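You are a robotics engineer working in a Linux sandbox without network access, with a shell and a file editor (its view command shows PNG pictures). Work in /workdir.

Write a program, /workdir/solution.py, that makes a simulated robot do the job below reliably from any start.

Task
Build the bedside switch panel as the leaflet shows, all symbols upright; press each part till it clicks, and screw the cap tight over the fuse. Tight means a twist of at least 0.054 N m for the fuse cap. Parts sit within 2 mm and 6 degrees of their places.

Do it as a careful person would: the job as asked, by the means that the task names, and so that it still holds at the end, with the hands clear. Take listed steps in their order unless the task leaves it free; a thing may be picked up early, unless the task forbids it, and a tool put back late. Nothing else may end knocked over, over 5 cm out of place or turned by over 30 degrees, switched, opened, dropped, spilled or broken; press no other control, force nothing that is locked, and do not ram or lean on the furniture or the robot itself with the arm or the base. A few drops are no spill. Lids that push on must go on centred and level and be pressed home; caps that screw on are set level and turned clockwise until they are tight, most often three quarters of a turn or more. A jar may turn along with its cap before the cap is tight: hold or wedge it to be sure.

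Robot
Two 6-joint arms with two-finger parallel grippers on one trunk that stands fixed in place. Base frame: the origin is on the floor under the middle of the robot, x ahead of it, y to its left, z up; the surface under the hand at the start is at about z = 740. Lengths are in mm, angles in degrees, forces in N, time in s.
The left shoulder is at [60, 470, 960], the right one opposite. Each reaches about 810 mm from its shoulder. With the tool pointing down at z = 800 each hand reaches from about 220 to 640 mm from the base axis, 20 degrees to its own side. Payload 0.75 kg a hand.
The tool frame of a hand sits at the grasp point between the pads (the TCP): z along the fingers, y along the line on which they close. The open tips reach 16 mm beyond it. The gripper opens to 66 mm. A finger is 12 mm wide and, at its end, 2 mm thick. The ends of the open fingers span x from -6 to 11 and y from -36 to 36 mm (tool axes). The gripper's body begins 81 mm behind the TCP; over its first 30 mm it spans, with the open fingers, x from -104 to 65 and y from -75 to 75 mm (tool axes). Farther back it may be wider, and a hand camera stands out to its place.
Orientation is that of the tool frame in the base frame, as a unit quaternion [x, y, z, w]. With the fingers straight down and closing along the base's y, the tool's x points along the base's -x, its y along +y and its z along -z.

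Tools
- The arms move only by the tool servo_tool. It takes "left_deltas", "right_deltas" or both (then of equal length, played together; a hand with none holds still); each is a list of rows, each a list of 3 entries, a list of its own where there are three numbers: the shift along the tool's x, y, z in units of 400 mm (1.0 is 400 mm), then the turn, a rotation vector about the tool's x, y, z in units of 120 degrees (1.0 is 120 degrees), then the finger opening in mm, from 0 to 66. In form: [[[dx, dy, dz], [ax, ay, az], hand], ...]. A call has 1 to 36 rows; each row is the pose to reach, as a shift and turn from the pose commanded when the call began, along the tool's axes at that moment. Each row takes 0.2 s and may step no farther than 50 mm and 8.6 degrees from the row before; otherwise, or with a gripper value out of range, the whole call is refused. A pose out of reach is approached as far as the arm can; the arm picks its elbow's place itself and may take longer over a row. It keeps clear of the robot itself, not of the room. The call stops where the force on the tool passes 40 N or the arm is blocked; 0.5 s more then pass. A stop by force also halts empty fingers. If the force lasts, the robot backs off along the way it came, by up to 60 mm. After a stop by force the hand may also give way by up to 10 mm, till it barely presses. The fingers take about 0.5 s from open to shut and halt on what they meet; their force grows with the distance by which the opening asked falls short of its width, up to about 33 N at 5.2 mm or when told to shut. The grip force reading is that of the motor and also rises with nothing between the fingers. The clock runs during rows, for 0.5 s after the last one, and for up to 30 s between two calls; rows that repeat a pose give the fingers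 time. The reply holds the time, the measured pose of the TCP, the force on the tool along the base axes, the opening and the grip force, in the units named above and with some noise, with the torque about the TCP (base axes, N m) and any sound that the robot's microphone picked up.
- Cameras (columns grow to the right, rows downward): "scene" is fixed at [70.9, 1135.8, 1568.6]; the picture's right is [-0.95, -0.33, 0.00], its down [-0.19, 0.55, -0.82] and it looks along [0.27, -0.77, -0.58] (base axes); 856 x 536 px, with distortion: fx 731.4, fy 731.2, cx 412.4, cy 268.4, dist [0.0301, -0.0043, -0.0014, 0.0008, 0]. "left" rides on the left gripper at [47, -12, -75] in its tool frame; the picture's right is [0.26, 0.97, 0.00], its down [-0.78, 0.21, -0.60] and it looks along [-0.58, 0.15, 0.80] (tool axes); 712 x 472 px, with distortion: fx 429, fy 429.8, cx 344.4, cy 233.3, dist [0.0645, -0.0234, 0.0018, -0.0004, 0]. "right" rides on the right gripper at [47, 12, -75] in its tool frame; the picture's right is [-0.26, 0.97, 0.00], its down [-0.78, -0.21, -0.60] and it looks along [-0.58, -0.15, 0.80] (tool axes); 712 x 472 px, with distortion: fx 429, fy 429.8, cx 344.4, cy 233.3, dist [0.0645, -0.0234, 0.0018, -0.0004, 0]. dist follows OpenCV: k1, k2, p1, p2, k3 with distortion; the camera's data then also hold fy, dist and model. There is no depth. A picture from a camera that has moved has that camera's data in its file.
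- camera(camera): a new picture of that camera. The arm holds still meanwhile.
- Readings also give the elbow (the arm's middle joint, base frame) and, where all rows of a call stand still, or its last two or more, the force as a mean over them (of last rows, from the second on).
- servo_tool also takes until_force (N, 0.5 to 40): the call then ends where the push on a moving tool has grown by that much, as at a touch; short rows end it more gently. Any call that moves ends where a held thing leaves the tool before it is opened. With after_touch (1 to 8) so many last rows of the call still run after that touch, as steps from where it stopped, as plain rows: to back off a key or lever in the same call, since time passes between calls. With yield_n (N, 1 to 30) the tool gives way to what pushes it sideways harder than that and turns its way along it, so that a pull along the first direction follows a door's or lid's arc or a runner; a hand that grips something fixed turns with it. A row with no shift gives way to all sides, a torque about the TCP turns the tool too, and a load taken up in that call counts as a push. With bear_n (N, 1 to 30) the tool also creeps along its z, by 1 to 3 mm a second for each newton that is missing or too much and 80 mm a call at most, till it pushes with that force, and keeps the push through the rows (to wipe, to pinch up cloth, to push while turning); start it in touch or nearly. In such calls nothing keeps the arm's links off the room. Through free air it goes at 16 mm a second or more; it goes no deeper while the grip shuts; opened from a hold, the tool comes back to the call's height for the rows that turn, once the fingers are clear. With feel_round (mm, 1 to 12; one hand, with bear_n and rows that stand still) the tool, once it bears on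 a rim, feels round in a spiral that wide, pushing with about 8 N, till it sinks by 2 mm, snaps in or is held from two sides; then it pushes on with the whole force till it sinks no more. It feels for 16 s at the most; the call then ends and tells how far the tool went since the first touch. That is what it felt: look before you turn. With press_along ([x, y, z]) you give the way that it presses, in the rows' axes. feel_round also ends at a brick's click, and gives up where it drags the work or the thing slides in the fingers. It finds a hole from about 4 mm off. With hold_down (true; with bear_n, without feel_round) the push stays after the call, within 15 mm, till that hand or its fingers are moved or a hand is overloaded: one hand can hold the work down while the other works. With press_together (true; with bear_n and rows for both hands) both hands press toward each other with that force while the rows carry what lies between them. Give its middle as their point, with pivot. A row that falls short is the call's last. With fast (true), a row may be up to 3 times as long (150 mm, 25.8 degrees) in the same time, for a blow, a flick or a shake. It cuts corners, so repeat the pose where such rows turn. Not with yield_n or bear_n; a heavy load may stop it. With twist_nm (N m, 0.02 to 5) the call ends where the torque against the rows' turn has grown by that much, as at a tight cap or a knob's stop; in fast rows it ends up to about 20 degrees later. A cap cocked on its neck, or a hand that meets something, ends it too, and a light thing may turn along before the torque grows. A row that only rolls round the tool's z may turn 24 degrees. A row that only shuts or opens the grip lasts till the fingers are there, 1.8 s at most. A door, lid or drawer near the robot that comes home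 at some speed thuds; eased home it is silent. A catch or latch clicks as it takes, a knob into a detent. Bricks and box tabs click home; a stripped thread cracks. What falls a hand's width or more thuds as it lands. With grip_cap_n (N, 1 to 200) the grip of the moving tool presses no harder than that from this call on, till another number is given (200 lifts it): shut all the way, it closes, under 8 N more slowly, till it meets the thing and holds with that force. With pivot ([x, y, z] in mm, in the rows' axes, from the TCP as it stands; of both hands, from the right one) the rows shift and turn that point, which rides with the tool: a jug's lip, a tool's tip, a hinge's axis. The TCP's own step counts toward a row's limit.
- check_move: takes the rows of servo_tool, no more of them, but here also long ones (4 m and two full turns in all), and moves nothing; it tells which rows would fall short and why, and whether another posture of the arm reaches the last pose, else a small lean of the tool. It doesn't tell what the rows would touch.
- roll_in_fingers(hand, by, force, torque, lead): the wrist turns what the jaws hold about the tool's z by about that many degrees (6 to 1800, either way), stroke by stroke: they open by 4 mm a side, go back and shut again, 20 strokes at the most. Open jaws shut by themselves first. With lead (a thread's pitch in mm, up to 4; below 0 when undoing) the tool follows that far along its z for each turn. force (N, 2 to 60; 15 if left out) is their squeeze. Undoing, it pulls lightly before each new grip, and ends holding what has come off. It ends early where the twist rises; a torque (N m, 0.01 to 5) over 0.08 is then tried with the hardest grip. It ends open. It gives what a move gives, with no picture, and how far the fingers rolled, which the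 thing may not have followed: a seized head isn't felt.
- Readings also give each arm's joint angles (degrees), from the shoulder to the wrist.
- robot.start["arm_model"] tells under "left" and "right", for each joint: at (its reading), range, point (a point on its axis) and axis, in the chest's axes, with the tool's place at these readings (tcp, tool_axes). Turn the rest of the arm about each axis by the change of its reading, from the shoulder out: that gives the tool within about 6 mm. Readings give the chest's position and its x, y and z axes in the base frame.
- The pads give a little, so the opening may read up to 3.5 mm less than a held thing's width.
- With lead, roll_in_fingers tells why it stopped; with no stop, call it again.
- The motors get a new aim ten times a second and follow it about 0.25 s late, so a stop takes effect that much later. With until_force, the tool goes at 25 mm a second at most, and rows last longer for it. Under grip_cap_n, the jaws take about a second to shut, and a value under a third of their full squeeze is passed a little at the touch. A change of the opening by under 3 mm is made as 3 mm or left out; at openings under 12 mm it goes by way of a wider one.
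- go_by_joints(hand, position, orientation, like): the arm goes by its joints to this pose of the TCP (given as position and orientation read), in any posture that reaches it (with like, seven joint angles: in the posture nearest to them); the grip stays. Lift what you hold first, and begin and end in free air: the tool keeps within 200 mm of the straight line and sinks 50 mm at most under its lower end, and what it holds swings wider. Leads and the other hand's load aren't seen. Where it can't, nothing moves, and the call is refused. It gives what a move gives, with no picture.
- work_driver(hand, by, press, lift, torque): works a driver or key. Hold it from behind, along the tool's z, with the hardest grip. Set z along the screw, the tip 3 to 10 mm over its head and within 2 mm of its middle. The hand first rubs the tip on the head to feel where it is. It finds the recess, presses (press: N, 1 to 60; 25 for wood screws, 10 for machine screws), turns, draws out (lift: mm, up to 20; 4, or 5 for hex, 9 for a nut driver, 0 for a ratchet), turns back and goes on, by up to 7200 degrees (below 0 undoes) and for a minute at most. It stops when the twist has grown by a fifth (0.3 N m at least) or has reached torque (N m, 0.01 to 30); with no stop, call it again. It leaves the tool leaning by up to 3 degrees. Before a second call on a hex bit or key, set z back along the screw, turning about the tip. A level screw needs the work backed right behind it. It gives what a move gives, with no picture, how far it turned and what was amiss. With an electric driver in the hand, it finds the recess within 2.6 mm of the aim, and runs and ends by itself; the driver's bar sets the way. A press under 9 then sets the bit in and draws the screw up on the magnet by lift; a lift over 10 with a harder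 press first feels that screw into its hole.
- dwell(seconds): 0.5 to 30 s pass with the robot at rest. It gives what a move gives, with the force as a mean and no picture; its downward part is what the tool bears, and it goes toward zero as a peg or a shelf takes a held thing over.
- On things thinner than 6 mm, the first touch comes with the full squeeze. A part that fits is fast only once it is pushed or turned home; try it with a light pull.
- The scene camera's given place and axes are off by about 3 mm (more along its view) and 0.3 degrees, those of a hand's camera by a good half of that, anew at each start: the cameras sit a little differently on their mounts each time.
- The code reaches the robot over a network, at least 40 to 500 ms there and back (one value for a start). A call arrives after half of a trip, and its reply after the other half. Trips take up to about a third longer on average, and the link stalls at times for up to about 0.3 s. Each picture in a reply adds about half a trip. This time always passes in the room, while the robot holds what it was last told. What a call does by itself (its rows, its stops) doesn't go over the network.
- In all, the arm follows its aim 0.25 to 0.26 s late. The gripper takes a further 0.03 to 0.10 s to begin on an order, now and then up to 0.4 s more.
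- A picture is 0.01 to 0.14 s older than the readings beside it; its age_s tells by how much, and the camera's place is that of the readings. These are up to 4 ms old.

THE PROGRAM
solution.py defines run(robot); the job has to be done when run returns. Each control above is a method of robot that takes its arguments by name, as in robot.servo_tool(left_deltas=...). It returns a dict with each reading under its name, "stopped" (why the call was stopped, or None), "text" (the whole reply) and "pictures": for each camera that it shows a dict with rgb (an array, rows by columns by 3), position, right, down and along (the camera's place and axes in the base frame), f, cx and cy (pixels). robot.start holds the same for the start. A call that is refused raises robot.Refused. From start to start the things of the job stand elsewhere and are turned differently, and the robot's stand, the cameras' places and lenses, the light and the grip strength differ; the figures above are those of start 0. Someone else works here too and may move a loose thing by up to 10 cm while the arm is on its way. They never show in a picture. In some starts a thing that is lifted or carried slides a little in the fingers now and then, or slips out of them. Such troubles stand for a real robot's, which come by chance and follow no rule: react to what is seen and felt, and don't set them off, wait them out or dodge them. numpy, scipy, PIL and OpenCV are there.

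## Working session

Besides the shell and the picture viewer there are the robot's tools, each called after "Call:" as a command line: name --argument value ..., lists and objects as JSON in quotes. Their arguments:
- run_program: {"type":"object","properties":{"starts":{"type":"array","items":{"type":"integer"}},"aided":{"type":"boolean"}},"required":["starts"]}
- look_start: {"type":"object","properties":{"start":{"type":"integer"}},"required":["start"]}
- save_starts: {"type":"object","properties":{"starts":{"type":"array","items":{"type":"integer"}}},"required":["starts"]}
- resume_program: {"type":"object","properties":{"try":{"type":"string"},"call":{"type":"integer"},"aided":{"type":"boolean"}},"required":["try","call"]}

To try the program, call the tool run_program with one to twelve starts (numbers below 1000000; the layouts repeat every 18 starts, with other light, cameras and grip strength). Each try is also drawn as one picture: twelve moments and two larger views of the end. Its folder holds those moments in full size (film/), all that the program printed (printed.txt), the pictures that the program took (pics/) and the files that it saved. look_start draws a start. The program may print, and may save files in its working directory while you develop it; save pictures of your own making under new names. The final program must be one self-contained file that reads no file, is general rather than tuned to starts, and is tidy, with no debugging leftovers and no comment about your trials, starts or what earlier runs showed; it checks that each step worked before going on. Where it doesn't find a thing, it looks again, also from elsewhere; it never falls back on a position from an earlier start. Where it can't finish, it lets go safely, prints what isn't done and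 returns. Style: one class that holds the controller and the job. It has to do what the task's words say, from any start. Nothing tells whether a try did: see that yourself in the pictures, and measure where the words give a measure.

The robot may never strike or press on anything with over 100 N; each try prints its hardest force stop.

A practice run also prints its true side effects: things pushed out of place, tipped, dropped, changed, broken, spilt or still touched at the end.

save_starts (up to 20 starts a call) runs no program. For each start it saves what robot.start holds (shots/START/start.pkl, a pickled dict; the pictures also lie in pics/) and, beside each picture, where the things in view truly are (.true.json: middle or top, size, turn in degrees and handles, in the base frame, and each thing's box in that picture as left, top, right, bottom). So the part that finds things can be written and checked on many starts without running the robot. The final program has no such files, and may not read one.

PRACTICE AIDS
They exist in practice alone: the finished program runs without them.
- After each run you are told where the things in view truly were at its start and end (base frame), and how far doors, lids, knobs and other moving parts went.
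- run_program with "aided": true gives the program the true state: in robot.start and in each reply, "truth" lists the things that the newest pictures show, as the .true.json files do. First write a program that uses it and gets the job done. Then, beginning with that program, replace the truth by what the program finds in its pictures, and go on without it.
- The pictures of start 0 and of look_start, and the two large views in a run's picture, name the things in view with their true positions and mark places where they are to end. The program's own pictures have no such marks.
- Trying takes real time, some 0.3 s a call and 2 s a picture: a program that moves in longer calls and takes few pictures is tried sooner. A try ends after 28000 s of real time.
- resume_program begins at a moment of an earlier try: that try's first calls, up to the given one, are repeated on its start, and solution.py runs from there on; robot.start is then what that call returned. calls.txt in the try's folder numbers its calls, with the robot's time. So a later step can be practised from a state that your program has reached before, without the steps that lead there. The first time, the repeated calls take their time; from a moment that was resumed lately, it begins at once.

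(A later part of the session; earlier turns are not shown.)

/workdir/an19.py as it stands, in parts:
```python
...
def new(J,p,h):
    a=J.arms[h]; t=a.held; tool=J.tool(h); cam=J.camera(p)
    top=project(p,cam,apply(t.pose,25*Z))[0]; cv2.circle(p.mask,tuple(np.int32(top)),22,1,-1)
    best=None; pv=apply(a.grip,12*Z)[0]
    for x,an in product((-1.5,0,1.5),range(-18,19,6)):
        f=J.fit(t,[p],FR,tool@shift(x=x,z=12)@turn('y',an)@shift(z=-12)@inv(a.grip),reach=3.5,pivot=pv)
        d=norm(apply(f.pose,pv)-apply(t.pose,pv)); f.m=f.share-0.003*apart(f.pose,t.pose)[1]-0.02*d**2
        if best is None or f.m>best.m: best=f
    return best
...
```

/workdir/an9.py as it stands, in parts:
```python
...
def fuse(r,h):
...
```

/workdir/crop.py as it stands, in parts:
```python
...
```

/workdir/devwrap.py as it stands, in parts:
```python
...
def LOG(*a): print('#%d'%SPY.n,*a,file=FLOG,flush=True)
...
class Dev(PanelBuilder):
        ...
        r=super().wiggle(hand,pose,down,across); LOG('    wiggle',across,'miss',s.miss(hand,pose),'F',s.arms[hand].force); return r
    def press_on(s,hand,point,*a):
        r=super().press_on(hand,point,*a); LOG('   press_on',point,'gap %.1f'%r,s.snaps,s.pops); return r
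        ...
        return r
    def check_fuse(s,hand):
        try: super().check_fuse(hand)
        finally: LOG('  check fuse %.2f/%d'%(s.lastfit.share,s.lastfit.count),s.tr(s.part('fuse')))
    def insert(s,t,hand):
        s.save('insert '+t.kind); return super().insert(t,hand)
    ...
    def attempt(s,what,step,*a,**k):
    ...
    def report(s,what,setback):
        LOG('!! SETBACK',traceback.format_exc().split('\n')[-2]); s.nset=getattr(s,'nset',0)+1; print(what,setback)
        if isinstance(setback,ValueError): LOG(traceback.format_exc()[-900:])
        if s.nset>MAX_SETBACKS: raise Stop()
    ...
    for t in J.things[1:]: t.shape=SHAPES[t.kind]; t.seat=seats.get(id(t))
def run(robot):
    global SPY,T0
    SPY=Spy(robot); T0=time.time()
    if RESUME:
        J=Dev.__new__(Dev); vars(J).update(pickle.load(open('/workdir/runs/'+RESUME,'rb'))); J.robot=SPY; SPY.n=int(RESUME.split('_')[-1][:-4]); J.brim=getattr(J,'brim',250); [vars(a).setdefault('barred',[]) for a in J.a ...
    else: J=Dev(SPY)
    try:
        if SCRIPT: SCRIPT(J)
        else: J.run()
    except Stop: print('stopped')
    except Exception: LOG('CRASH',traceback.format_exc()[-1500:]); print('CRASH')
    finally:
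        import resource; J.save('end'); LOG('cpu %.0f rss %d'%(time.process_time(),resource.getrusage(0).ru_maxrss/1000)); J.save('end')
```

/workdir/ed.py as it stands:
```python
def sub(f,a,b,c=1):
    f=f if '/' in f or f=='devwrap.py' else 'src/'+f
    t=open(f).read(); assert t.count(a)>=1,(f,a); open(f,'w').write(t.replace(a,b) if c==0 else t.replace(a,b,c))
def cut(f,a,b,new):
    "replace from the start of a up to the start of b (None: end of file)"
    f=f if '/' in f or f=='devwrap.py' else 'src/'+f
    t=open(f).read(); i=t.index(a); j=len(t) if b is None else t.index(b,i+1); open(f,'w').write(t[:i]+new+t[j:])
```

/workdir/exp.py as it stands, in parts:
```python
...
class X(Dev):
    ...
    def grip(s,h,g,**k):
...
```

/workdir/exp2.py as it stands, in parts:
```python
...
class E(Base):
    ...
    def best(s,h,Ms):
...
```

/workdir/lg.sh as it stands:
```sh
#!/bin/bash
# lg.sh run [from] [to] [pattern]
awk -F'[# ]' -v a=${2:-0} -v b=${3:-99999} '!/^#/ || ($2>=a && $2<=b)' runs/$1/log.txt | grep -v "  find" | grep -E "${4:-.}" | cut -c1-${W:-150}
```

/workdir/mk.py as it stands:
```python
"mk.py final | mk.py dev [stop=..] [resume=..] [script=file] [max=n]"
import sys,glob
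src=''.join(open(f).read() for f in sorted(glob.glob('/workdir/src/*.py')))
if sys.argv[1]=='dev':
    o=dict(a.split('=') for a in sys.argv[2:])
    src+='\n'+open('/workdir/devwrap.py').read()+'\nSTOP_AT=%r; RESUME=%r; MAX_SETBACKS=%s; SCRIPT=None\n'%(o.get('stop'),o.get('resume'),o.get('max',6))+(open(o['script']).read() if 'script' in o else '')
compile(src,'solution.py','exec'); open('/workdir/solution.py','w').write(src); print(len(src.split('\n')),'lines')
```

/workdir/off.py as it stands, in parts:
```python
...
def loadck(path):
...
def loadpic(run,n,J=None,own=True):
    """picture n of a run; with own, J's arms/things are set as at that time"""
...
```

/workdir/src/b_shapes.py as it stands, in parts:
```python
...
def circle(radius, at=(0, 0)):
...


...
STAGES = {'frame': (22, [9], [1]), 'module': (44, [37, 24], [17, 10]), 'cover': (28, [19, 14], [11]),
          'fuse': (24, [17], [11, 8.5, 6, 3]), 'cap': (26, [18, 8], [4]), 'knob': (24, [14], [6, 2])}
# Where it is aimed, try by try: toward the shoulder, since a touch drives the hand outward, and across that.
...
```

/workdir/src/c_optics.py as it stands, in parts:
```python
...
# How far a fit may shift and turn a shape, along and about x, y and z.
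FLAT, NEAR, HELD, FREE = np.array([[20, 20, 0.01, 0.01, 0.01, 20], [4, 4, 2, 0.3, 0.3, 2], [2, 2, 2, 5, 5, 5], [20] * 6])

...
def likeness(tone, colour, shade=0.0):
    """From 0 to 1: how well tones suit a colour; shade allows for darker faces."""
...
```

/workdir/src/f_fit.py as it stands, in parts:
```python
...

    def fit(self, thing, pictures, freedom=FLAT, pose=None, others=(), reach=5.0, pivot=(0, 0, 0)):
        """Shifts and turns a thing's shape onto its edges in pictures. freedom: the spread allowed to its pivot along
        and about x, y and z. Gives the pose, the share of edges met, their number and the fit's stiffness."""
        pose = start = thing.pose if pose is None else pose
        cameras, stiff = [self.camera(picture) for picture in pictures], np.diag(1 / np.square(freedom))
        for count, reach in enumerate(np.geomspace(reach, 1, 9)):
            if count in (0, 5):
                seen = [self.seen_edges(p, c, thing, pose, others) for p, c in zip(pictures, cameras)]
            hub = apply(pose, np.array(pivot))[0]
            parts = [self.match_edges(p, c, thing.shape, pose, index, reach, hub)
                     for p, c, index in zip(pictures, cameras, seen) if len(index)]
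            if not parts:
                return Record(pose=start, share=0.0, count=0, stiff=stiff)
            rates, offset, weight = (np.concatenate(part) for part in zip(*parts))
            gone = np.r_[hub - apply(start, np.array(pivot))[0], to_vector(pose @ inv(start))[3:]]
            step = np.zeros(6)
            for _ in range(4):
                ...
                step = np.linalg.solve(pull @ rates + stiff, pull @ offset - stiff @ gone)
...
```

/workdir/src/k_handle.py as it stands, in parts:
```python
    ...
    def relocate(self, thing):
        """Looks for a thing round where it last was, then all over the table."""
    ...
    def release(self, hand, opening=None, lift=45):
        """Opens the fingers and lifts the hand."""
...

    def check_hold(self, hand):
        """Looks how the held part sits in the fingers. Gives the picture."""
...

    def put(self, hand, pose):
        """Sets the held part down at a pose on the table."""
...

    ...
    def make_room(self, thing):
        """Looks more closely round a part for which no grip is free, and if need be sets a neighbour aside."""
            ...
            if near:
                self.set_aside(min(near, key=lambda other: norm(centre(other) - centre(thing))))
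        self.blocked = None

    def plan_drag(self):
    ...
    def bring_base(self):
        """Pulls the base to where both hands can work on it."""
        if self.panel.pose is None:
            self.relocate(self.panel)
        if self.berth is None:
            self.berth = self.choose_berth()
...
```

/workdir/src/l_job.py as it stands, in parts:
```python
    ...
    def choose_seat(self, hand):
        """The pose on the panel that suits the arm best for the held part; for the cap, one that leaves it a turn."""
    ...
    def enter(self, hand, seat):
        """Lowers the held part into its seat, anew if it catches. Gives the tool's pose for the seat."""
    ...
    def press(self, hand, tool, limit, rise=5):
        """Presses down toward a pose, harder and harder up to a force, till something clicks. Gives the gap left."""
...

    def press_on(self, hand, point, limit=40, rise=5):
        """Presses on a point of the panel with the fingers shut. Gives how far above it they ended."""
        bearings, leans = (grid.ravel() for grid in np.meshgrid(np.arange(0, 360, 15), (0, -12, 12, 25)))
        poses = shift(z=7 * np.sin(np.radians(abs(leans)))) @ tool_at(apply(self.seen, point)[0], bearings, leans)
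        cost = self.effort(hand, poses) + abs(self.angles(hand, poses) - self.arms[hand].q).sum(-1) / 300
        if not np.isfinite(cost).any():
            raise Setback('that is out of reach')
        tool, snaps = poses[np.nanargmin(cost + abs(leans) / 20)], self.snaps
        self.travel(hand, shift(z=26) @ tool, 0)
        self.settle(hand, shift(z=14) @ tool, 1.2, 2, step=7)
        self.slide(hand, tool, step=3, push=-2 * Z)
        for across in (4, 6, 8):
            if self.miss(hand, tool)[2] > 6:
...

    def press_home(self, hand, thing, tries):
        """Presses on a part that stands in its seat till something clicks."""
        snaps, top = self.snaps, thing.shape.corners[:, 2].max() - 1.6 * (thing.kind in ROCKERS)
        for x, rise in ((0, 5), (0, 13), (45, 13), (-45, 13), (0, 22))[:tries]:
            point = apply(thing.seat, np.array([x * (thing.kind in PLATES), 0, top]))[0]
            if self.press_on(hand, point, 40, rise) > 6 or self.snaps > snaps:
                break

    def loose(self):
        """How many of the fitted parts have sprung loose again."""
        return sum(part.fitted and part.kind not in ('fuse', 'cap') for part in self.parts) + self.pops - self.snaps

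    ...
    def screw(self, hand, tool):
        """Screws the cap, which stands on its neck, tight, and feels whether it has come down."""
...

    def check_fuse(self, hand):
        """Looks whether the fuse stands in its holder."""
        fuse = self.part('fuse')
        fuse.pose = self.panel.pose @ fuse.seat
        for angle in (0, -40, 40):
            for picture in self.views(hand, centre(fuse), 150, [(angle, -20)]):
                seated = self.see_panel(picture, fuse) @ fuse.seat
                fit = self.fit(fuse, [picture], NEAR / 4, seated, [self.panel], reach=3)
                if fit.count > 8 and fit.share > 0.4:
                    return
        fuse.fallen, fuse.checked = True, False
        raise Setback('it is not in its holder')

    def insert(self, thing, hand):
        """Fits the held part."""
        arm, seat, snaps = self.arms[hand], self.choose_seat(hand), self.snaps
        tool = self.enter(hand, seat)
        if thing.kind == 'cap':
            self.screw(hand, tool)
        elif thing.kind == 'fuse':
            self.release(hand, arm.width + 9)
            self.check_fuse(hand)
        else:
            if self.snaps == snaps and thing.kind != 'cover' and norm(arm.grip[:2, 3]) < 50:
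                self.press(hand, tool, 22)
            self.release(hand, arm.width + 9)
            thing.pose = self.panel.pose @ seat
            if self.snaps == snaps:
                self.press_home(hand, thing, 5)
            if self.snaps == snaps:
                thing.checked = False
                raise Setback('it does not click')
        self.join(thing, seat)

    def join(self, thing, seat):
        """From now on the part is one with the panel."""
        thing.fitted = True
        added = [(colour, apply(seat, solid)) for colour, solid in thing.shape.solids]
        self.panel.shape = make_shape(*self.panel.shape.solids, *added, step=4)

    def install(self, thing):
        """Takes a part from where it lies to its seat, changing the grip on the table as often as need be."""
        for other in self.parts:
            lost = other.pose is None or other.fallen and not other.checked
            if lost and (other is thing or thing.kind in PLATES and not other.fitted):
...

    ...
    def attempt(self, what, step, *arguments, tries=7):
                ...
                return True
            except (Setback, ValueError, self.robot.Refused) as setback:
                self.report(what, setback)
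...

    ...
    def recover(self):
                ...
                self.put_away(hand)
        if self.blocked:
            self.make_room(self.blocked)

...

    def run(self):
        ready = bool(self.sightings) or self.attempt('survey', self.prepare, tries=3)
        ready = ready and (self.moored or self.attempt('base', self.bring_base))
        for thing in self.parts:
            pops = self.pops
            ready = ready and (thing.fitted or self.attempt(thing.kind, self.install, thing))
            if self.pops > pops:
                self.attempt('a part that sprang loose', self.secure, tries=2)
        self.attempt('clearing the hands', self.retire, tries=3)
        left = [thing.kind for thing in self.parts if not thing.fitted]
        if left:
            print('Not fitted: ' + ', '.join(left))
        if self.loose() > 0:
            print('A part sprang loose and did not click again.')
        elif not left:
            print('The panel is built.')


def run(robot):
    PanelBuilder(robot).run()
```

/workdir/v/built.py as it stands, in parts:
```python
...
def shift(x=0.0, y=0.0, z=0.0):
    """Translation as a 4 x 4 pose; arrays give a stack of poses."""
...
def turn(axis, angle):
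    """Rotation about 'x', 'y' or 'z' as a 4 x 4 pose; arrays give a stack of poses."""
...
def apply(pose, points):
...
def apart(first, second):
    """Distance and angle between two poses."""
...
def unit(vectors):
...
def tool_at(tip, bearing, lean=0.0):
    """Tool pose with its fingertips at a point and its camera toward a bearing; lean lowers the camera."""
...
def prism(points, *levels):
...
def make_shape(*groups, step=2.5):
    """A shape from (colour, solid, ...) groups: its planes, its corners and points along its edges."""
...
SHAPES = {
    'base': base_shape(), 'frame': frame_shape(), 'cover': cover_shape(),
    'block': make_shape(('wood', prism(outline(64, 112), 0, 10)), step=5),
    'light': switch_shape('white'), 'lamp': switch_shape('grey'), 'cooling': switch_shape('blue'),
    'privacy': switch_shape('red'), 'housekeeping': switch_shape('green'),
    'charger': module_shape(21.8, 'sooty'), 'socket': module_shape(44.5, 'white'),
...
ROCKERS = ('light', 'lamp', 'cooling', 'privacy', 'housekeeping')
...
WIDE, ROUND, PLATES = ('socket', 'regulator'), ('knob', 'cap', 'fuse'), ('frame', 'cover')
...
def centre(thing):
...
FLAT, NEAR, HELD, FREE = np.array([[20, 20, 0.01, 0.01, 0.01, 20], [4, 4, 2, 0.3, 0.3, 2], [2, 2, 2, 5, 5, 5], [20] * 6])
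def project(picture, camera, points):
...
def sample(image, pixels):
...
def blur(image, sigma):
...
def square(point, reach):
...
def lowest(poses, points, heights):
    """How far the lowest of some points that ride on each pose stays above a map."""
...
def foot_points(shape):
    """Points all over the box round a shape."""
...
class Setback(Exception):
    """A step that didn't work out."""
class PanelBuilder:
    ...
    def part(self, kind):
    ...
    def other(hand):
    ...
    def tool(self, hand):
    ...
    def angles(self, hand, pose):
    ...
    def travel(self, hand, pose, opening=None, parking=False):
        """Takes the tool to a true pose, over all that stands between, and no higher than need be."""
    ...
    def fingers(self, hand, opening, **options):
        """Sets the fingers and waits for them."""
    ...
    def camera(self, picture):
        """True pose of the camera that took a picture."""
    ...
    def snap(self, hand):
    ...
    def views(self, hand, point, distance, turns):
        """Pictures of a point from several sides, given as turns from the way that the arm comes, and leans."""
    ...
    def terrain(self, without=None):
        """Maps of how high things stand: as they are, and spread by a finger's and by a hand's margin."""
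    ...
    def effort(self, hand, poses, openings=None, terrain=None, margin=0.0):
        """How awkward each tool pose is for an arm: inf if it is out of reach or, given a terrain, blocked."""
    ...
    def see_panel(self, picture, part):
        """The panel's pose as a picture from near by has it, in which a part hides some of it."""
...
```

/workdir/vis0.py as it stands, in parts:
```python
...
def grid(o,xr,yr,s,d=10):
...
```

View /workdir/v/m.png

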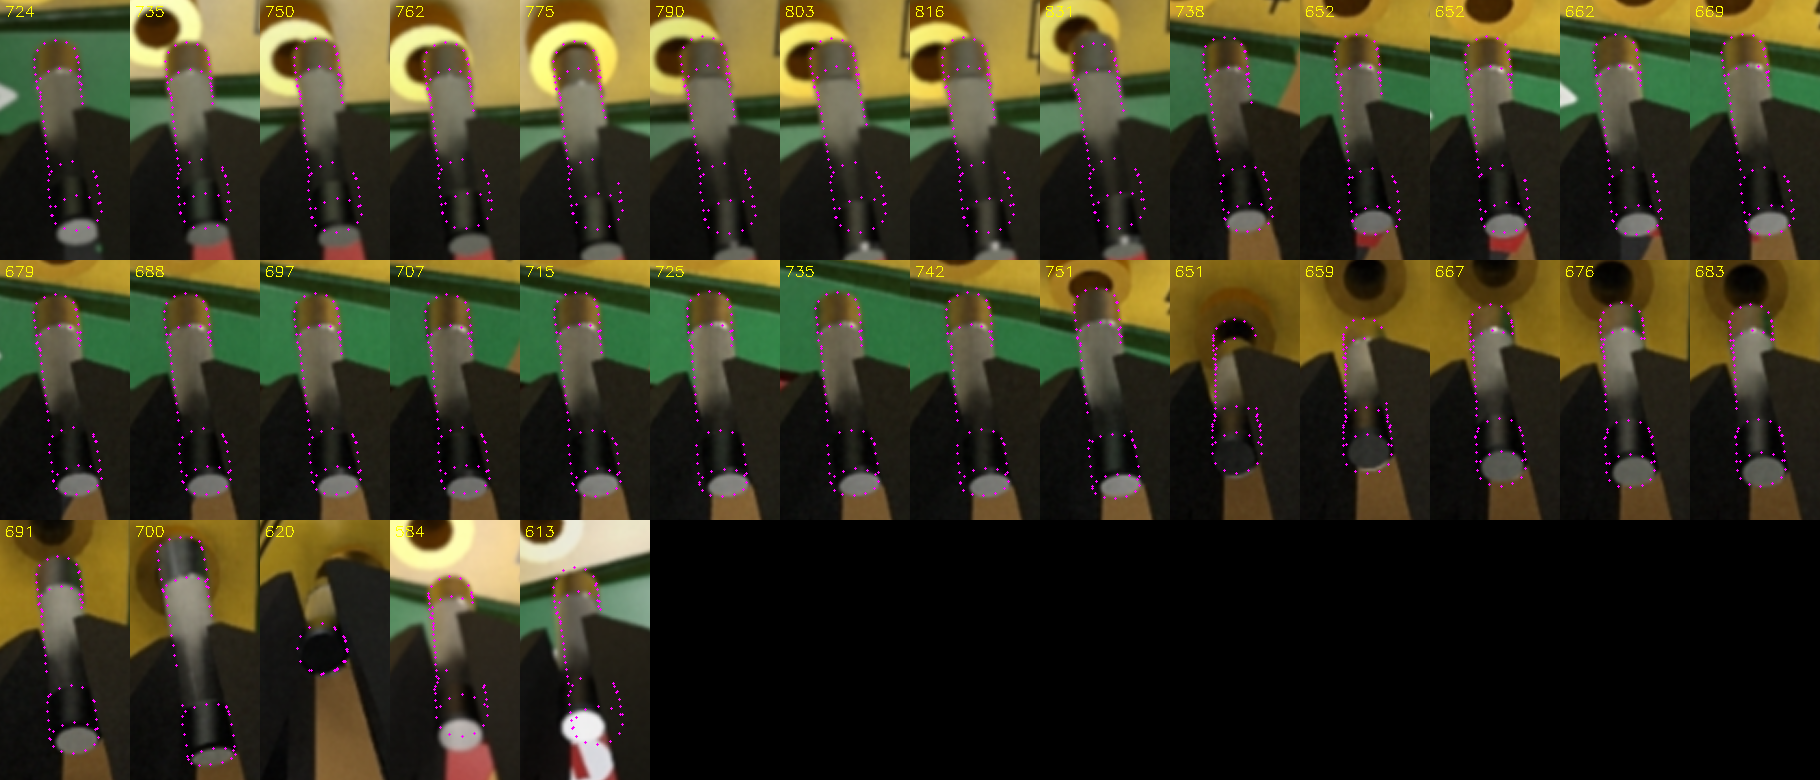

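```bash
cd /workdir && cat > p1.py <<'EOF'
from ed import *
cut('f_fit.py','    def fit(self','        for count, reach','''    def fit(self, thing, pictures, freedom=FLAT, pose=None, others=(), reach=5.0, joint=None):
        """Shifts and turns a thing's shape onto its edges in pictures. freedom: the spread allowed along and about
        x, y and z, or the axes of a joint on the thing. Gives the pose, the share of edges met, their number and
        the fit's stiffness."""
        pose = start = thing.pose if pose is None else pose
        pivot, axes = (0 * Z, np.eye(3)) if joint is None else (joint[:3, 3], (pose @ joint)[:3, :3])
        axes = np.kron(np.eye(2), axes)
        cameras, stiff = [self.camera(picture) for picture in pictures], axes / np.square(freedom) @ axes.T
''')
s=open('src/f_fit.py').read().replace('np.array(pivot)','pivot'); open('src/f_fit.py','w').write(s)
s=open('an19.py').read()
a=s.index('    best=None'); b=s.index('ims=[]')
s=s[:a]+'''    best=None; jt=a.grip@shift(z=12)
    for x,an in product((-3,-1.5,0,1.5,3),range(-18,19,6)):
        f=J.fit(t,[p],FR,tool@shift(x=x,z=12)@turn('y',an)@shift(z=-12)@inv(a.grip),reach=3.5,joint=jt)
        d,an=apart(f.pose@jt,t.pose@jt); f.m=f.share-0.002*an-0.005*d**2
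        if best is None or f.m>best.m: best=f
    return best
FR=np.array([.7,1,0.3,0.5,5,0.5])
'''+s[b:]
open('an19.py','w').write(s)
EOF
python3 p1.py; python3 an19.py 054_start2 054_start5 053_start7 051_start7 046_start7 046_start4 045_start0 045_start8 | cut -c5- | sed 's/array//' | paste - -
```

```text
start2 724 0.58/67 tilt 0 (1, ([ 3.3,  2.4, -1.7]))	start2 735 0.60/64 tilt 10 (11, ([ 3.9,  2.6, -1.7]))
start2 750 0.70/61 tilt 12 (13, ([ 3.3,  2.6, -2.1]))	start2 762 0.64/68 tilt 12 (13, ([ 4.2,  3. , -2.6]))
start2 775 0.72/62 tilt 16 (14, ([ 4.1,  2.9, -2.2]))	start2 790 0.67/60 tilt 19 (18, ([ 4.1,  2.5, -2.5]))
start2 803 0.66/63 tilt 20 (18, ([ 3.7,  3.5, -2.6]))	start2 816 0.67/61 tilt 20 (18, ([ 3.1,  3.3, -2.7]))
start2 831 0.69/62 tilt 21 (19, ([ 3.4,  3.2, -2.6]))	start5 738 0.73/57 tilt 13 (1, ([-1.6,  2.3, -2.5]))
start7 652 0.65/64 tilt 2 (1, ([13.6,  2.1, -0. ]))	start7 652 0.66/60 tilt 2 (0, ([14.4,  1.6,  0.1]))
start7 662 0.66/62 tilt 2 (2, ([14.5,  2.1, -0.3]))	start7 669 0.71/55 tilt 11 (2, ([14.5,  2. , -1.1]))
start7 679 0.64/63 tilt 12 (2, ([14.2,  2.3, -1.9]))	start7 688 0.60/66 tilt 13 (2, ([15.3,  2.3, -1.1]))
start7 697 0.61/67 tilt 12 (2, ([14.5,  1.6, -1.8]))	start7 707 0.60/64 tilt 18 (2, ([14.9,  1.6, -2.4]))
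start7 715 0.62/69 tilt 12 (3, ([15.1,  1.6, -0.9]))	start7 725 0.69/66 tilt 5 (3, ([14. ,  1.3, -0.6]))
start7 735 0.70/61 tilt 4 (3, ([14.7,  1.9, -0.1]))	start7 742 0.66/64 tilt 4 (3, ([14.1,  2. , -0.6]))
start7 751 0.71/64 tilt 1 (2, ([14.5,  2.8, -0.1]))	start7 651 0.63/40 tilt 13 (0, ([14. ,  0.8,  0.4]))
start7 659 0.65/61 tilt 19 (6, ([12.2, -0.5, -1.4]))	start7 667 0.61/70 tilt 20 (14, ([11.8, -0.5, -1.6]))
start7 676 0.60/71 tilt 18 (17, ([11.5, -0.1, -1.1]))	start7 683 0.59/70 tilt 18 (17, ([12.5, -0.9, -1.8]))
start7 691 0.61/67 tilt 23 (24, ([13.8, -0.2, -2.2]))	start7 700 0.55/51 tilt 43 (41, ([18.3,  3.1, -5.9]))
start4 620 0.66/50 tilt 1 (1, ([-4.2,  2.2, -0.5]))	start0 584 0.63/48 tilt 11 (0, ([-4. , -2.6, -0.3]))
start8 613 0.55/65 tilt 1 (1, ([ 5.8,  4.2, -0.7]))	
```

View /workdir/v/m.png

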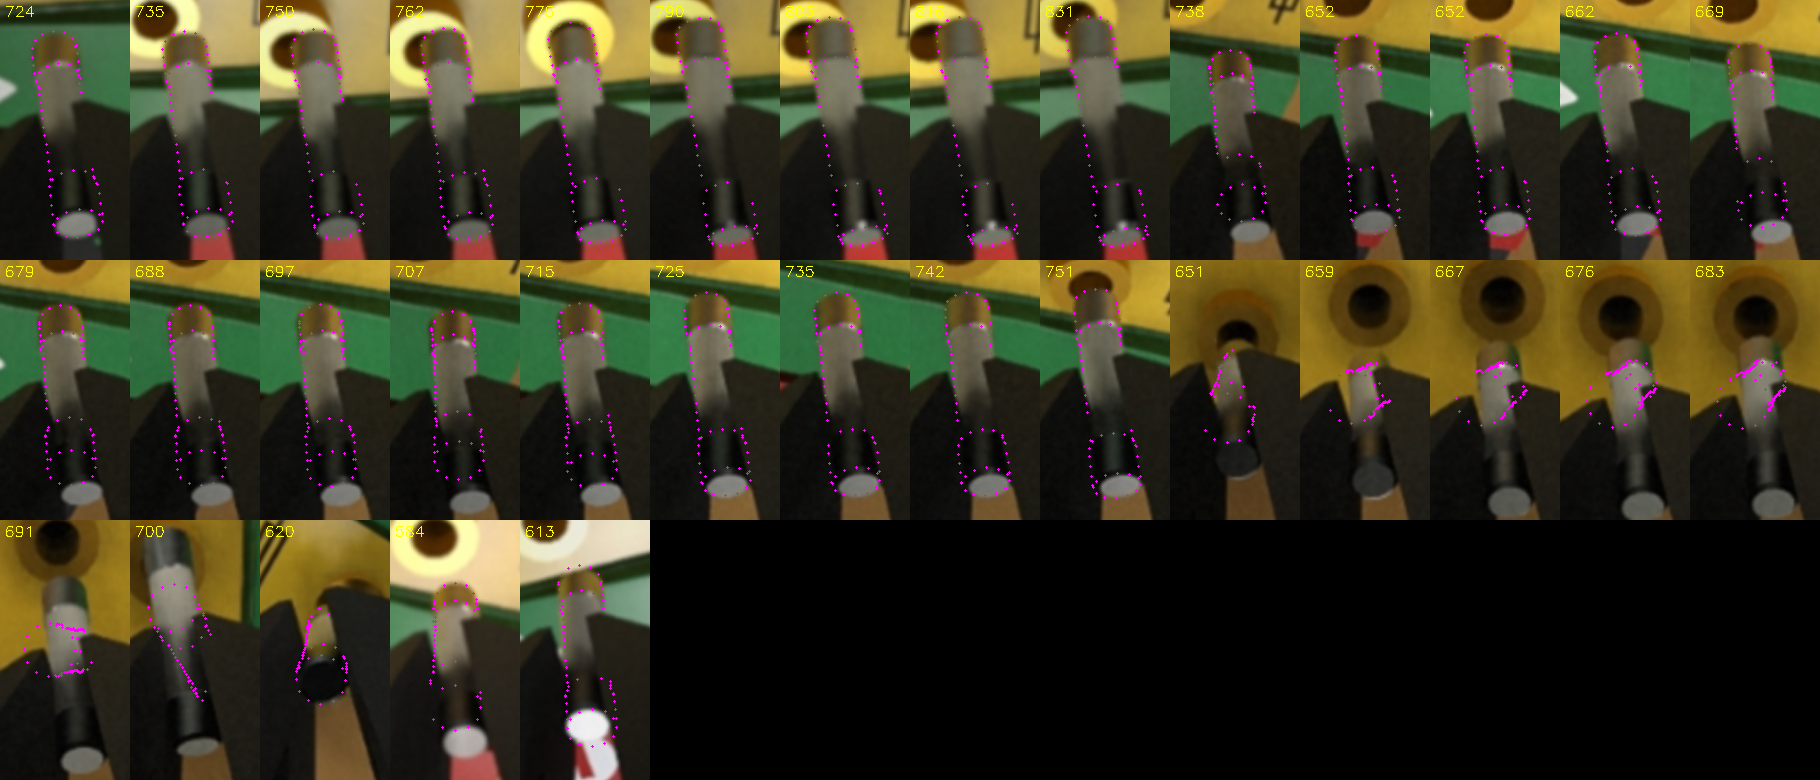

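```bash
cd /workdir && cat > p1.py <<'EOF'
s=open('an19.py').read()
a=s.index('    best=None'); b=s.index('ims=[]')
s=s[:a]+'''    best=None; jt=a.grip@shift(z=12)
    for x,an in product((-3,-1.5,0,1.5,3),range(-18,19,6)):
        f=J.fit(t,[p],FR,tool@shift(x=x,z=12)@turn('y',an)@shift(z=-12)@inv(a.grip),reach=3.5,joint=jt)
        d,an=apart(f.pose@jt,t.pose@jt); f.m=f.share-0.002*an-0.005*d**2+0.3*bands(J,f.pose,p)
        if best is None or f.m>best.m: best=f
    return best
def bands(self,pose,picture):
    camera=self.camera(picture)
    side=2.5*unit((inv(pose)@camera)[:3,3]*[1,1,0])
    points=np.array([side+3.5*Z,side+6.5*Z,side+23*Z,25*Z])
    cap,body,collar,top=np.log(sample(blur(picture.rgb[...,2],1.5),project(picture,camera,apply(pose,points))[None])[0]+6)
    return np.clip((body-cap)/0.3,0,1)+np.clip((top-collar)/0.6,0,1)
FR=np.array([.7,1,0.3,0.5,5,0.5])
'''+s[b:]
open('an19.py','w').write(s)
EOF
python3 p1.py; python3 an19.py 054_start2 054_start5 053_start7 051_start7 046_start7 046_start4 045_start0 045_start8 | cut -c5- | sed 's/array//' | paste - -
```

```text
start2 724 0.58/67 tilt 0 (1, ([ 3.3,  2.4, -1.7]))	start2 735 0.60/64 tilt 10 (11, ([ 3.9,  2.6, -1.7]))
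start2 750 0.70/61 tilt 12 (13, ([ 3.3,  2.6, -2.1]))	start2 762 0.64/68 tilt 12 (13, ([ 4.2,  3. , -2.6]))
start2 775 0.72/62 tilt 16 (14, ([ 4.1,  2.9, -2.2]))	start2 790 0.67/60 tilt 19 (18, ([ 4.1,  2.5, -2.5]))
start2 803 0.66/63 tilt 20 (18, ([ 3.7,  3.5, -2.6]))	start2 816 0.67/61 tilt 20 (18, ([ 3.1,  3.3, -2.7]))
start2 831 0.69/62 tilt 21 (19, ([ 3.4,  3.2, -2.6]))	start5 738 0.61/63 tilt 2 (1, ([-2. ,  3.1, -1.7]))
start7 652 0.65/64 tilt 2 (1, ([13.6,  2.1, -0. ]))	start7 652 0.66/60 tilt 2 (0, ([14.4,  1.6,  0.1]))
start7 662 0.66/62 tilt 2 (2, ([14.5,  2.1, -0.3]))	start7 669 0.63/59 tilt 3 (2, ([14.2,  2.3, -0.3]))
start7 679 0.61/62 tilt 4 (2, ([13.8,  2.6, -1. ]))	start7 688 0.66/61 tilt 4 (2, ([15. ,  2.5, -0.1]))
start7 697 0.67/66 tilt 3 (2, ([14.2,  1.9, -0.7]))	start7 707 0.64/63 tilt 4 (2, ([14.4,  2.3, -0.8]))
start7 715 0.66/60 tilt 2 (3, ([14.7,  1.8,  0.1]))	start7 725 0.76/58 tilt 4 (3, ([13.9,  1.4, -0.7]))
start7 735 0.70/62 tilt 4 (3, ([14.6,  2.1, -0.1]))	start7 742 0.66/61 tilt 5 (3, ([14. ,  2.2, -0.7]))
start7 751 0.71/64 tilt 1 (2, ([14.4,  2.9, -0.2]))	start7 651 0.42/59 tilt 6 (0, ([16.9,  1.5,  0.2]))
start7 659 0.71/48 tilt 7 (6, ([15.7,  0.4, -1.7]))	start7 667 0.72/62 tilt 16 (14, ([16. ,  0.7, -1.8]))
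start7 676 0.72/60 tilt 17 (17, ([15.4,  1.5, -1.5]))	start7 683 0.74/63 tilt 17 (17, ([16.2,  0.6, -2. ]))
start7 691 0.79/61 tilt 24 (24, ([15.8,  0.6, -1.8]))	start7 700 0.82/63 tilt 44 (41, ([16.3,  1. , -3.2]))
start4 620 0.60/56 tilt 6 (1, ([-3.7,  1.2, -0.9]))	start0 584 0.52/60 tilt 1 (0, ([-4.4, -1.1,  0.1]))
start8 613 0.55/65 tilt 1 (1, ([ 5.8,  4.2, -0.7]))	
```

View /workdir/v/m.png

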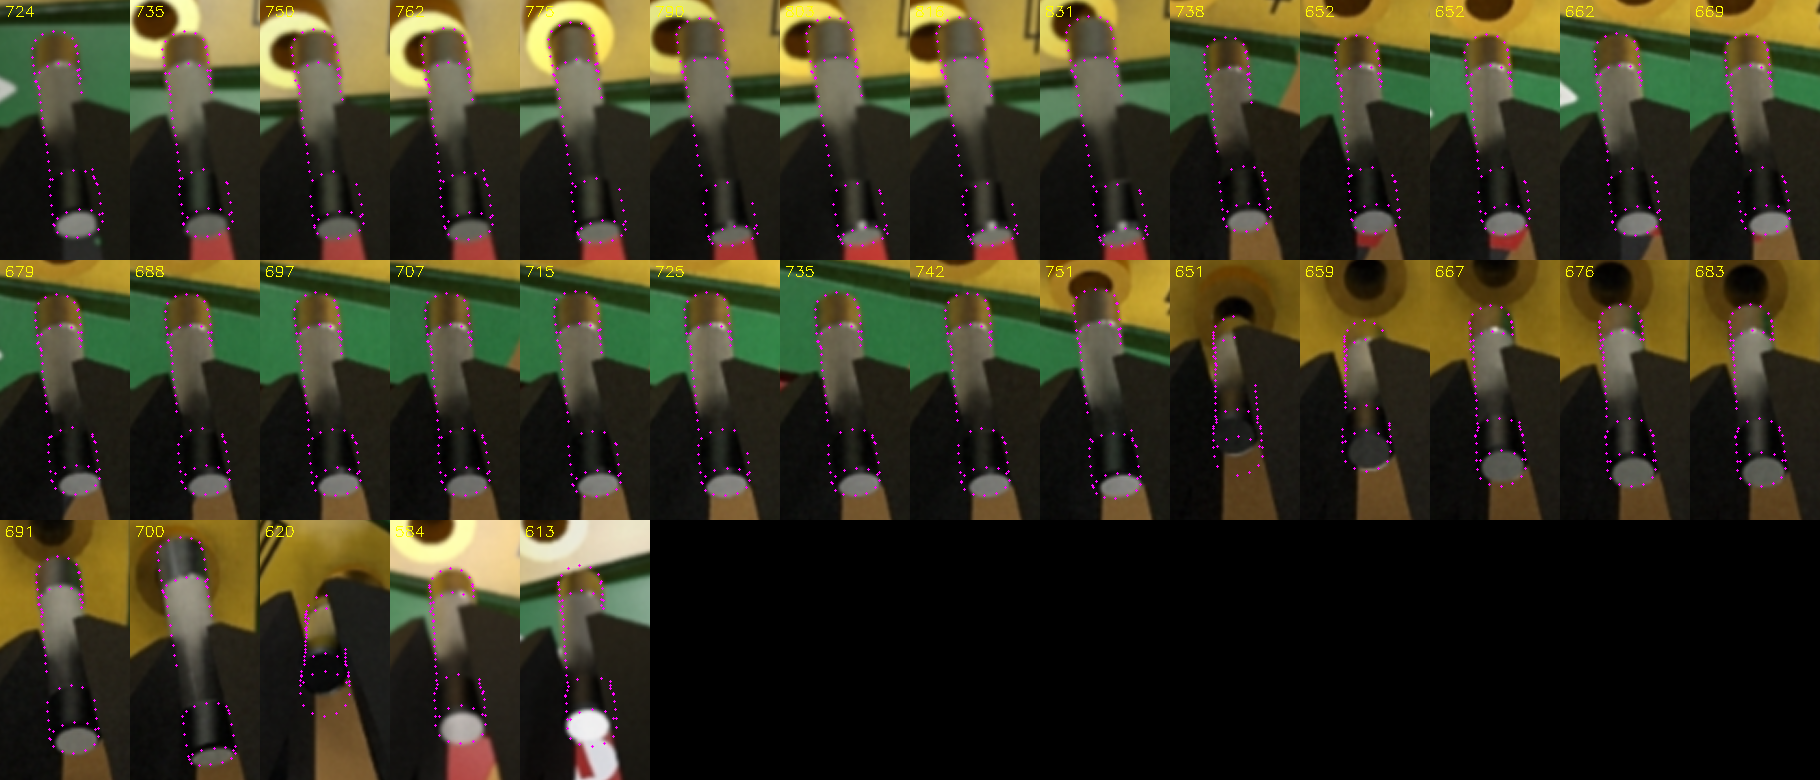

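```bash
cd /workdir && cat > p1.py <<'EOF'
from ed import *
cut('k_handle.py','    def check_hold(','    def put(','''    def bands(self, pose, picture):
        """From 0 to 2: how well the fuse's look speaks for a pose. Its body and its top are lighter than its caps."""
        camera = self.camera(picture)
        side = 2.5 * unit((inv(pose) @ camera)[:3, 3] * [1, 1, 0])
        pixels = project(picture, camera, apply(pose, np.array([side + 3.5 * Z, side + 6.5 * Z, side + 23 * Z, 25 * Z])))
        foot, body, head, top = np.log(sample(blur(picture.rgb[..., 2], 1.5), pixels[None])[0] + 6)
        return np.clip((body - foot) / 0.3, 0, 1) + np.clip((top - head) / 0.6, 0, 1)

    def check_hold(self, hand):
        """Looks how the held part sits in the fingers. Gives the picture."""
        arm, picture = self.arms[hand], self.snap(hand)
        thing, pads = arm.held, arm.grip @ shift(z=12)

        def slipped(freedom, reach, *slips):
            return [self.fit(thing, [picture], freedom, thing.pose @ pads @ shift(x, 0, z) @ turn('y', angle) @ inv(pads),
                             reach=reach, joint=pads) for x, z, angle in product(*slips)]

        def merit(fit):
            distance, angle = apart(fit.pose @ pads, thing.pose @ pads)
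            return fit.share + 0.3 * self.bands(fit.pose, picture) - distance ** 2 / 200 - angle / 500

        if thing.kind == 'fuse':
            top = project(picture, self.camera(picture), apply(thing.pose, 25 * Z))[0]
            cv2.circle(picture.mask, tuple(np.int32(top)), 22, 1, -1)  # it shows between the fingers
            fit = max(slipped(PINCHED, 3.5, np.arange(-3, 4, 1.5), [0], range(-24, 25, 6)), key=merit)
        else:
            fits = slipped(HELD, 7, [0], [0], [0])
            if fits[0].share < 0.6:
                fits += slipped(HELD, 5, (-4, 0, 4), (0, 4), range(-24, 25, 12))
            fit = max(fits, key=lambda fit: fit.share)
        if fit.share > 0.45 and fit.count > 20:
            thing.pose, arm.grip = fit.pose, inv(fit.pose) @ self.tool(hand)
        return picture

''')
sub('c_optics.py','''FLAT, NEAR, HELD, FREE = np.array([[20, 20, 0.01, 0.01, 0.01, 20], [4, 4, 2, 0.3, 0.3, 2], [2, 2, 2, 5, 5, 5], [20] * 6])''',
'''FLAT, NEAR, FREE = np.array([[20, 20, 0.01, 0.01, 0.01, 20], [4, 4, 2, 0.3, 0.3, 2], [20] * 6])
HELD, PINCHED = np.array([[2, 2, 2, 5, 5, 5], [0.7, 1, 0.3, 0.5, 5, 0.5]])''')
sub('b_shapes.py',"[11, 8.5, 6, 3]","[11, 8.5, 6, 2]")
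EOF
python3 p1.py; cat > an20.py <<'EOF'
from off import *
for run,n in (('053_start7',665),('054_start5',749),('054_start2',842)):
    J,p=loadpic(run,n); ck=loadck(f'{run}/ck_{n}.pkl'); J.panel=ck.panel; fuse=J.part('fuse')
    for t in [fuse]: t.pose=J.panel.pose@t.seat
    seated=J.see_panel(p,fuse)@fuse.seat; camera=J.camera(p)
    side=2.4*unit((inv(seated)@camera)[:3,3]*[1,1,0])
    pts=np.array([side+z*Z for z in (15,16,17,18,19)]+[25*Z]); tone=sample(np.float32(p.tone),project(p,camera,apply(seated,pts))[None])[0]
    print(run,tone.round(2).tolist(),likeness(tone,'steel').round(2),np.degrees(np.arccos(unit((inv(seated)@camera)[:3,3])[2])))
EOF
python3 an20.py; python3 crop.py 053_start7 fuse 50 665r 665; grep -l slipped runs/*/log.txt; grep -B6 -A3 "slipped" runs/04*/log.txt | cut -c6-150
```

```text
053_start7 [[0.4000000059604645, -0.7599999904632568, -0.5299999713897705], [0.3799999952316284, -0.6600000262260437, -0.5], [0.3700000047683716, -0.5799999833106995, -0.46000000834465027], [0.3499999940395355, -0.49000000953674316, -0.41999998688697815], [0.33000001311302185, -0.41999998688697815, -0.3799999952316284], [0.1899999976158142, 0.12999999523162842, 0.5899999737739563]] [0.   0.   0.   0.   0.   0.57] 5.355821297449155
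054_start5 [[0.3799999952316284, -0.4300000071525574, -0.30000001192092896], [0.3700000047683716, -0.3700000047683716, -0.30000001192092896], [0.3700000047683716, -0.3700000047683716, -0.33000001311302185], [0.3700000047683716, -0.36000001430511475, -0.36000001430511475], [0.3700000047683716, -0.3400000035762787, -0.3799999952316284], [0.20000000298023224, 0.12999999523162842, 0.46000000834465027]] [0.  0.  0.  0.  0.  0.5] 10.396581459988612
054_start2 [[0.3700000047683716, -0.5699999928474426, -1.4600000381469727], [0.33000001311302185, -0.2800000011920929, -1.5299999713897705], [0.2800000011920929, -0.07000000029802322, -1.5], [0.25999999046325684, 0.019999999552965164, -1.4700000286102295], [0.25, 0.07000000029802322, -1.4500000476837158], [0.44999998807907104, -1.190000057220459, -1.0299999713897705]] [0. 0. 0. 0. 0. 0.] 11.097465625703062
runs/020_start0/log.txt
runs/035_start0/log.txt
runs/037_start0/log.txt
runs/045_start0/log.txt
045_start0/log.txt-#85 ==== take regulator real 188 sim 196
045_start0/log.txt-#85   plan regulator right lean 0 q [50.0 40.0 85.0 -1.0 53.0 38.0] -> [340.0 -140.0 0.0] y0.0 t0.0 0.3s
045_start0/log.txt-#88   find regulator True [376.1 -106.2 0.0] y10.9 t0.0
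045_start0/log.txt-#88   observe regulator True 0.85/145 [376.1 -106.2 0.0] y-169.1 t0.0 known moved 0.1 0.0 | true regulator d=[-3.9 -1.2 0.0] y
045_start0/log.txt-#88   plan regulator right lean 0 q [50.0 40.0 85.0 -1.0 53.0 38.0] -> [340.0 -140.0 0.0] y0.0 t0.0 0.4s
045_start0/log.txt-#95    STOPPED stopped in row 17 (right hand): the held thing left the tool; the commanded pose is now the measured one
045_start0/log.txt:#95 !! SETBACK <run_path>.Setback: it slipped out of the fingers
045_start0/log.txt-#95   drag left [60.1 -72.0 53.2] -> [396.1 13.0 0.0] y-101.6 t0.0
045_start0/log.txt-#95 ==== take regulator real 200 sim 219
045_start0/log.txt-#95   plan regulator right lean 10 q [54.0 34.0 89.0 -12.0 60.0 -58.0] -> [355.0 -140.0 0.0] y0.0 t0.0 0.3s
```

View /workdir/v/m.png

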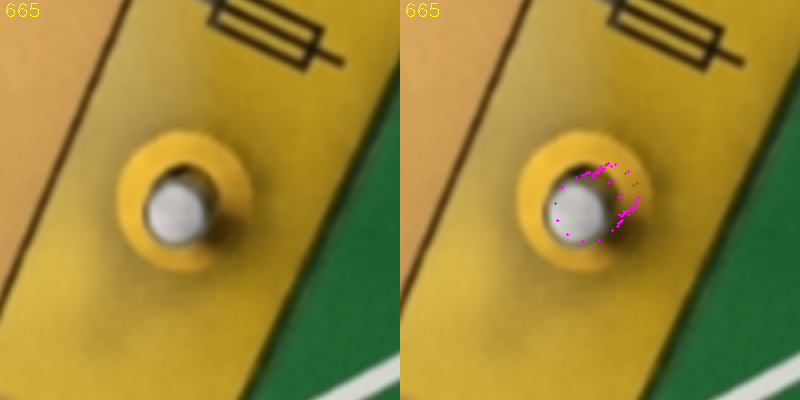

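```bash
cd /workdir && cat > p1.py <<'EOF'
from ed import *
cut('l_job.py','    def check_fuse(','    def insert(','''    def check_fuse(self, hand):
        """Looks whether the fuse stands in its holder: it is light and grey, its holder yellow and the hole dark."""
        fuse = self.part('fuse')
        fuse.pose = self.panel.pose @ fuse.seat
        for view in ((0, -15), (-30, 10), (30, 20)):
            for picture in self.views(hand, centre(fuse), 150, [view]):
                seated = self.see_panel(picture, fuse) @ fuse.seat
                pixels = project(picture, self.camera(picture), apply(seated, prism(circle(1), 20, 25)))
                tone = sample(np.float32(picture.tone), pixels[None])[0]
                if ((tone[:, 1] > -0.25) & (tone[:, 2] > -0.6)).mean() > 0.25:
                    return
        fuse.fallen, fuse.checked = True, False
        raise Setback('it is not in its holder')

''')
sub('./devwrap.py',"LOG('  check fuse %.2f/%d'%(s.lastfit.share,s.lastfit.count),","LOG('  check fuse',")
EOF
python3 p1.py; W=170 ./lg.sh 054_start1 1111 1140; grep -B12 "SETBACK.*out of reach" runs/054_start1/log.txt | grep -A12 File | tail -12
```

```text
#1111 ==== cover real 2026 sim 2038
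#1111   plan cover right lean 24 q [35.0 48.0 77.0 26.0 41.0 102.0] -> None 2.7s
#1114   observe cover True 0.92/115 [554.1 -70.4 0.0] y-90.3 t0.0  moved 4.7 1.8 | true cover d=[-3.9 -2.4 -0.2] y-90 t0 z740.0
#1114   plan cover right lean 24 q [34.0 48.0 78.0 26.0 42.0 100.0] -> None 2.7s
#1117 ==== insert cover real 2042 sim 2057
#1119   hold cover w 19.0 0.81/84 [0.0 1.8 -0.5 1.3 0.7 0.6] | true cover d=[-4.3 -0.6 -1.5] y-91 t0 z824.0
#1119   aim 0.71/167 panel moved [0.5 -1.0 -1.0 0.0 -0.0 0.1]
#1120     slide push 0.0 miss [2.0 -1.8 -0.6] F [-2.1 -1.7 1.2] w 19.0
#1121     slide push 0.0 miss [0.3 0.1 -0.2] F [4.9 7.8 -1.9] w 19.0
#1122     slide push 0.0 miss [-0.2 -0.8 -1.2] F [-1.8 -2.9 0.1] w 19.0
#1123     slide push 0.0 miss [-0.9 -0.1 -1.1] F [-3.0 -2.1 -3.7] w 19.0
#1124     slide push 0.0 miss [0.6 -0.7 -0.0] F [3.2 7.4 -3.7] w 19.0
#1125     slide push 0.0 miss [0.2 -0.2 0.0] F [0.0 -0.4 2.1] w 19.0
#1127 !! SETBACK <run_path>.Setback: that is out of reach
#1127 ==== take cover real 2056 sim 2072
#1127 !! SETBACK <run_path>.Setback: there is no way to take it
#1134   observe cover False 0.59/530 [374.2 138.4 53.6] y-91.3 t0.0  moved 0.0 0.0 | true cover d=[-4.8 -0.6 -1.6] y-91 t0 z795.0
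  File "solution.py", line 1907, in run
    else: J.run()
          ~~~~~^^
  File "solution.py", line 1775, in run
    ready = ready and (thing.fitted or self.attempt(thing.kind, self.install, thing))
                                       ~~~~~~~~~~~~^^^^^^^^^^^^^^^^^^^^^^^^^^^^^^^^^
  File "solution.py", line 1878, in attempt
    return super().attempt(what,step,*a,**k)
           ~~~~~~~~~~~~~~~^^^^^^^^^^^^^^^^^^
  File "solution.py", line 1745, in attempt
    self.recover()
    ~~~~~~~~~~~~^^
  File "solution.py", line 1764, in recover
    self.make_room(self.blocked)
    ~~~~~~~~~~~~~~^^^^^^^^^^^^^^
  File "solution.py", line 1410, in make_room
    pictures = self.views(self.nearer_hand(centre(thing)), centre(thing), 220, ((-60, -10), (0, 10), (60, -10)))
                                           ~~~~~~^^^^^^^
  File "solution.py", line 317, in centre
    return apply(thing.pose, thing.shape.middle)[0]
           ~~~~~^^^^^^^^^^^^^^^^^^^^^^^^^^^^^^^^
  File "solution.py", line 53, in apply
    return points @ np.swapaxes(pose[..., :3, :3], -1, -2) + pose[..., None, :3, 3]
                                ~~~~^^^^^^^^^^^^^
TypeError: 'NoneType' object is not subscriptable
```

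```bash
cd /workdir && cat > p1.py <<'EOF'
from ed import *
cut('l_job.py','    def press_on(','        self.travel(hand, shift(z=26)','''    def press_on(self, hand, point, limit=40, rise=5):
        """Presses on a point of the panel with shut fingers, if need be the other hand's. Gives the gap left."""
        bearings, leans = (grid.ravel() for grid in np.meshgrid(np.arange(0, 360, 15), (0, -12, 12, 25)))
        for hand, panel in ((hand, self.seen), (self.other(hand), self.panel.pose)):
            poses = shift(z=7 * np.sin(np.radians(abs(leans)))) @ tool_at(apply(panel, point)[0], bearings, leans)
            cost = self.effort(hand, poses) + abs(self.angles(hand, poses) - self.arms[hand].q).sum(-1) / 300
            if np.isfinite(cost).any():
                break
        else:
            raise Setback('that is out of reach')
        tool, snaps = poses[np.nanargmin(cost + abs(leans) / 20)], self.snaps
''')
cut('l_job.py','    def press_home(','    def loose(','''    def press_home(self, hand, thing, tries):
        """Presses on a part that stands in its seat till something clicks. False if it stands too high for that."""
        snaps, top = self.snaps, thing.shape.corners[:, 2].max() - 1.6 * (thing.kind in ROCKERS)
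        for x, rise in ((0, 5), (0, 13), (45, 13), (-45, 13), (0, 22))[:tries]:
            point = apply(thing.seat, np.array([x * (thing.kind in PLATES), 0, top]))[0]
            if self.snaps == snaps and self.press_on(hand, point, 40, rise) > 6:
                return False
        return True

''')
sub('l_job.py','"""How many of the fitted parts have sprung loose again."""','"""How many of the fitted parts have not clicked, or have sprung loose again."""')
cut('l_job.py','    def insert(','        for other in self.parts:\n            lost','''    def insert(self, thing, hand):
        """Fits the held part."""
        arm, snaps = self.arms[hand], self.snaps
        tool = self.enter(hand, self.choose_seat(hand))
        if thing.kind == 'cap':
            self.screw(hand, tool)
        else:
            if self.snaps == snaps and thing.kind not in ('cover', 'fuse') and norm(arm.grip[:2, 3]) < 50:
                self.press(hand, tool, 22)
            self.release(hand, arm.width + 9)
        if thing.kind == 'fuse':
            self.check_fuse(hand)
        self.count_in(thing, True)
        if self.snaps == snaps and thing.kind not in ('fuse', 'cap') and not self.press_home(hand, thing, 5):
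            self.count_in(thing, False)
            raise Setback('it does not go down')

    def count_in(self, thing, fitted):
        """Counts a part that is at its seat as one with the panel, or as loose."""
        thing.pose, thing.fitted, thing.fallen, thing.checked = self.panel.pose @ thing.seat, fitted, not fitted, False
        added = [(colour, apply(part.seat, solid))
                 for part in self.parts if part.fitted for colour, solid in part.shape.solids]
        self.panel.shape = make_shape(*SHAPES['base'].solids, *added, step=4)

    def install(self, thing):
        """Takes a part from where it lies to its seat, changing the grip on the table as often as need be."""
        if thing.fitted:
            return
''')
cut('l_job.py','    def run(self):','def run(robot)','''    def run(self):
        ready = bool(self.sightings) or self.attempt('survey', self.prepare, tries=3)
        ready = ready and (self.moored or self.attempt('base', self.bring_base))
        for thing in self.parts:
            loose = self.loose()
            ready = ready and (thing.fitted or self.attempt(thing.kind, self.install, thing))
            if self.loose() > max(loose, 0):
                self.attempt('pressing what is loose', self.secure, tries=2)
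        self.attempt('clearing the hands', self.retire, tries=3)
        left = [thing.kind for thing in self.parts if not thing.fitted]
        if left:
            print('Not fitted: ' + ', '.join(left))
        if self.loose() > 0:
            print('A part has not clicked home.')
        elif not left:
            print('The panel is built.')


''')
sub('l_job.py','except (Setback, ValueError, self.robot.Refused) as setback:','except Exception as setback:')
sub('l_job.py','''        if self.blocked:
            self.make_room(self.blocked)''','''        thing, self.blocked = self.blocked, None
        if thing and thing.pose is not None:
            self.make_room(thing)''')
sub('k_handle.py','''centre(thing))))
        self.blocked = None
''','''centre(thing))))
        self.blocked = None
''')
sub('k_handle.py','''        if not np.isfinite(cost).any():
            raise Setback('there is no place for it')
        self.put(hand, poses[cost.argmin()])''','''        below = shift(z=-lowest(arm.held.pose, foot_points(arm.held.shape), terrain.heights)) @ arm.held.pose
        self.put(hand, poses[cost.argmin()] if np.isfinite(cost).any() else below)''')
sub('k_handle.py','''        if self.panel.pose is None:
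            self.relocate(self.panel)
        if self.berth''','''        for thing in (self.panel, *self.parts):
            if thing.pose is None:
                self.relocate(thing)
        if self.berth''')
sub('./devwrap.py',"if isinstance(setback,ValueError): LOG","if isinstance(setback,Stop): raise setback\n        if not isinstance(setback,Setback): LOG")
EOF
python3 p1.py; grep -n "join(" src/*.py; python3 mk.py dev max=10
```

```text
src/d_motion.py:6:        sounds = ' '.join(re.findall('heard: .*', reply['text']))
src/l_job.py:305:            print('Not fitted: ' + ', '.join(left))
1954 lines
```

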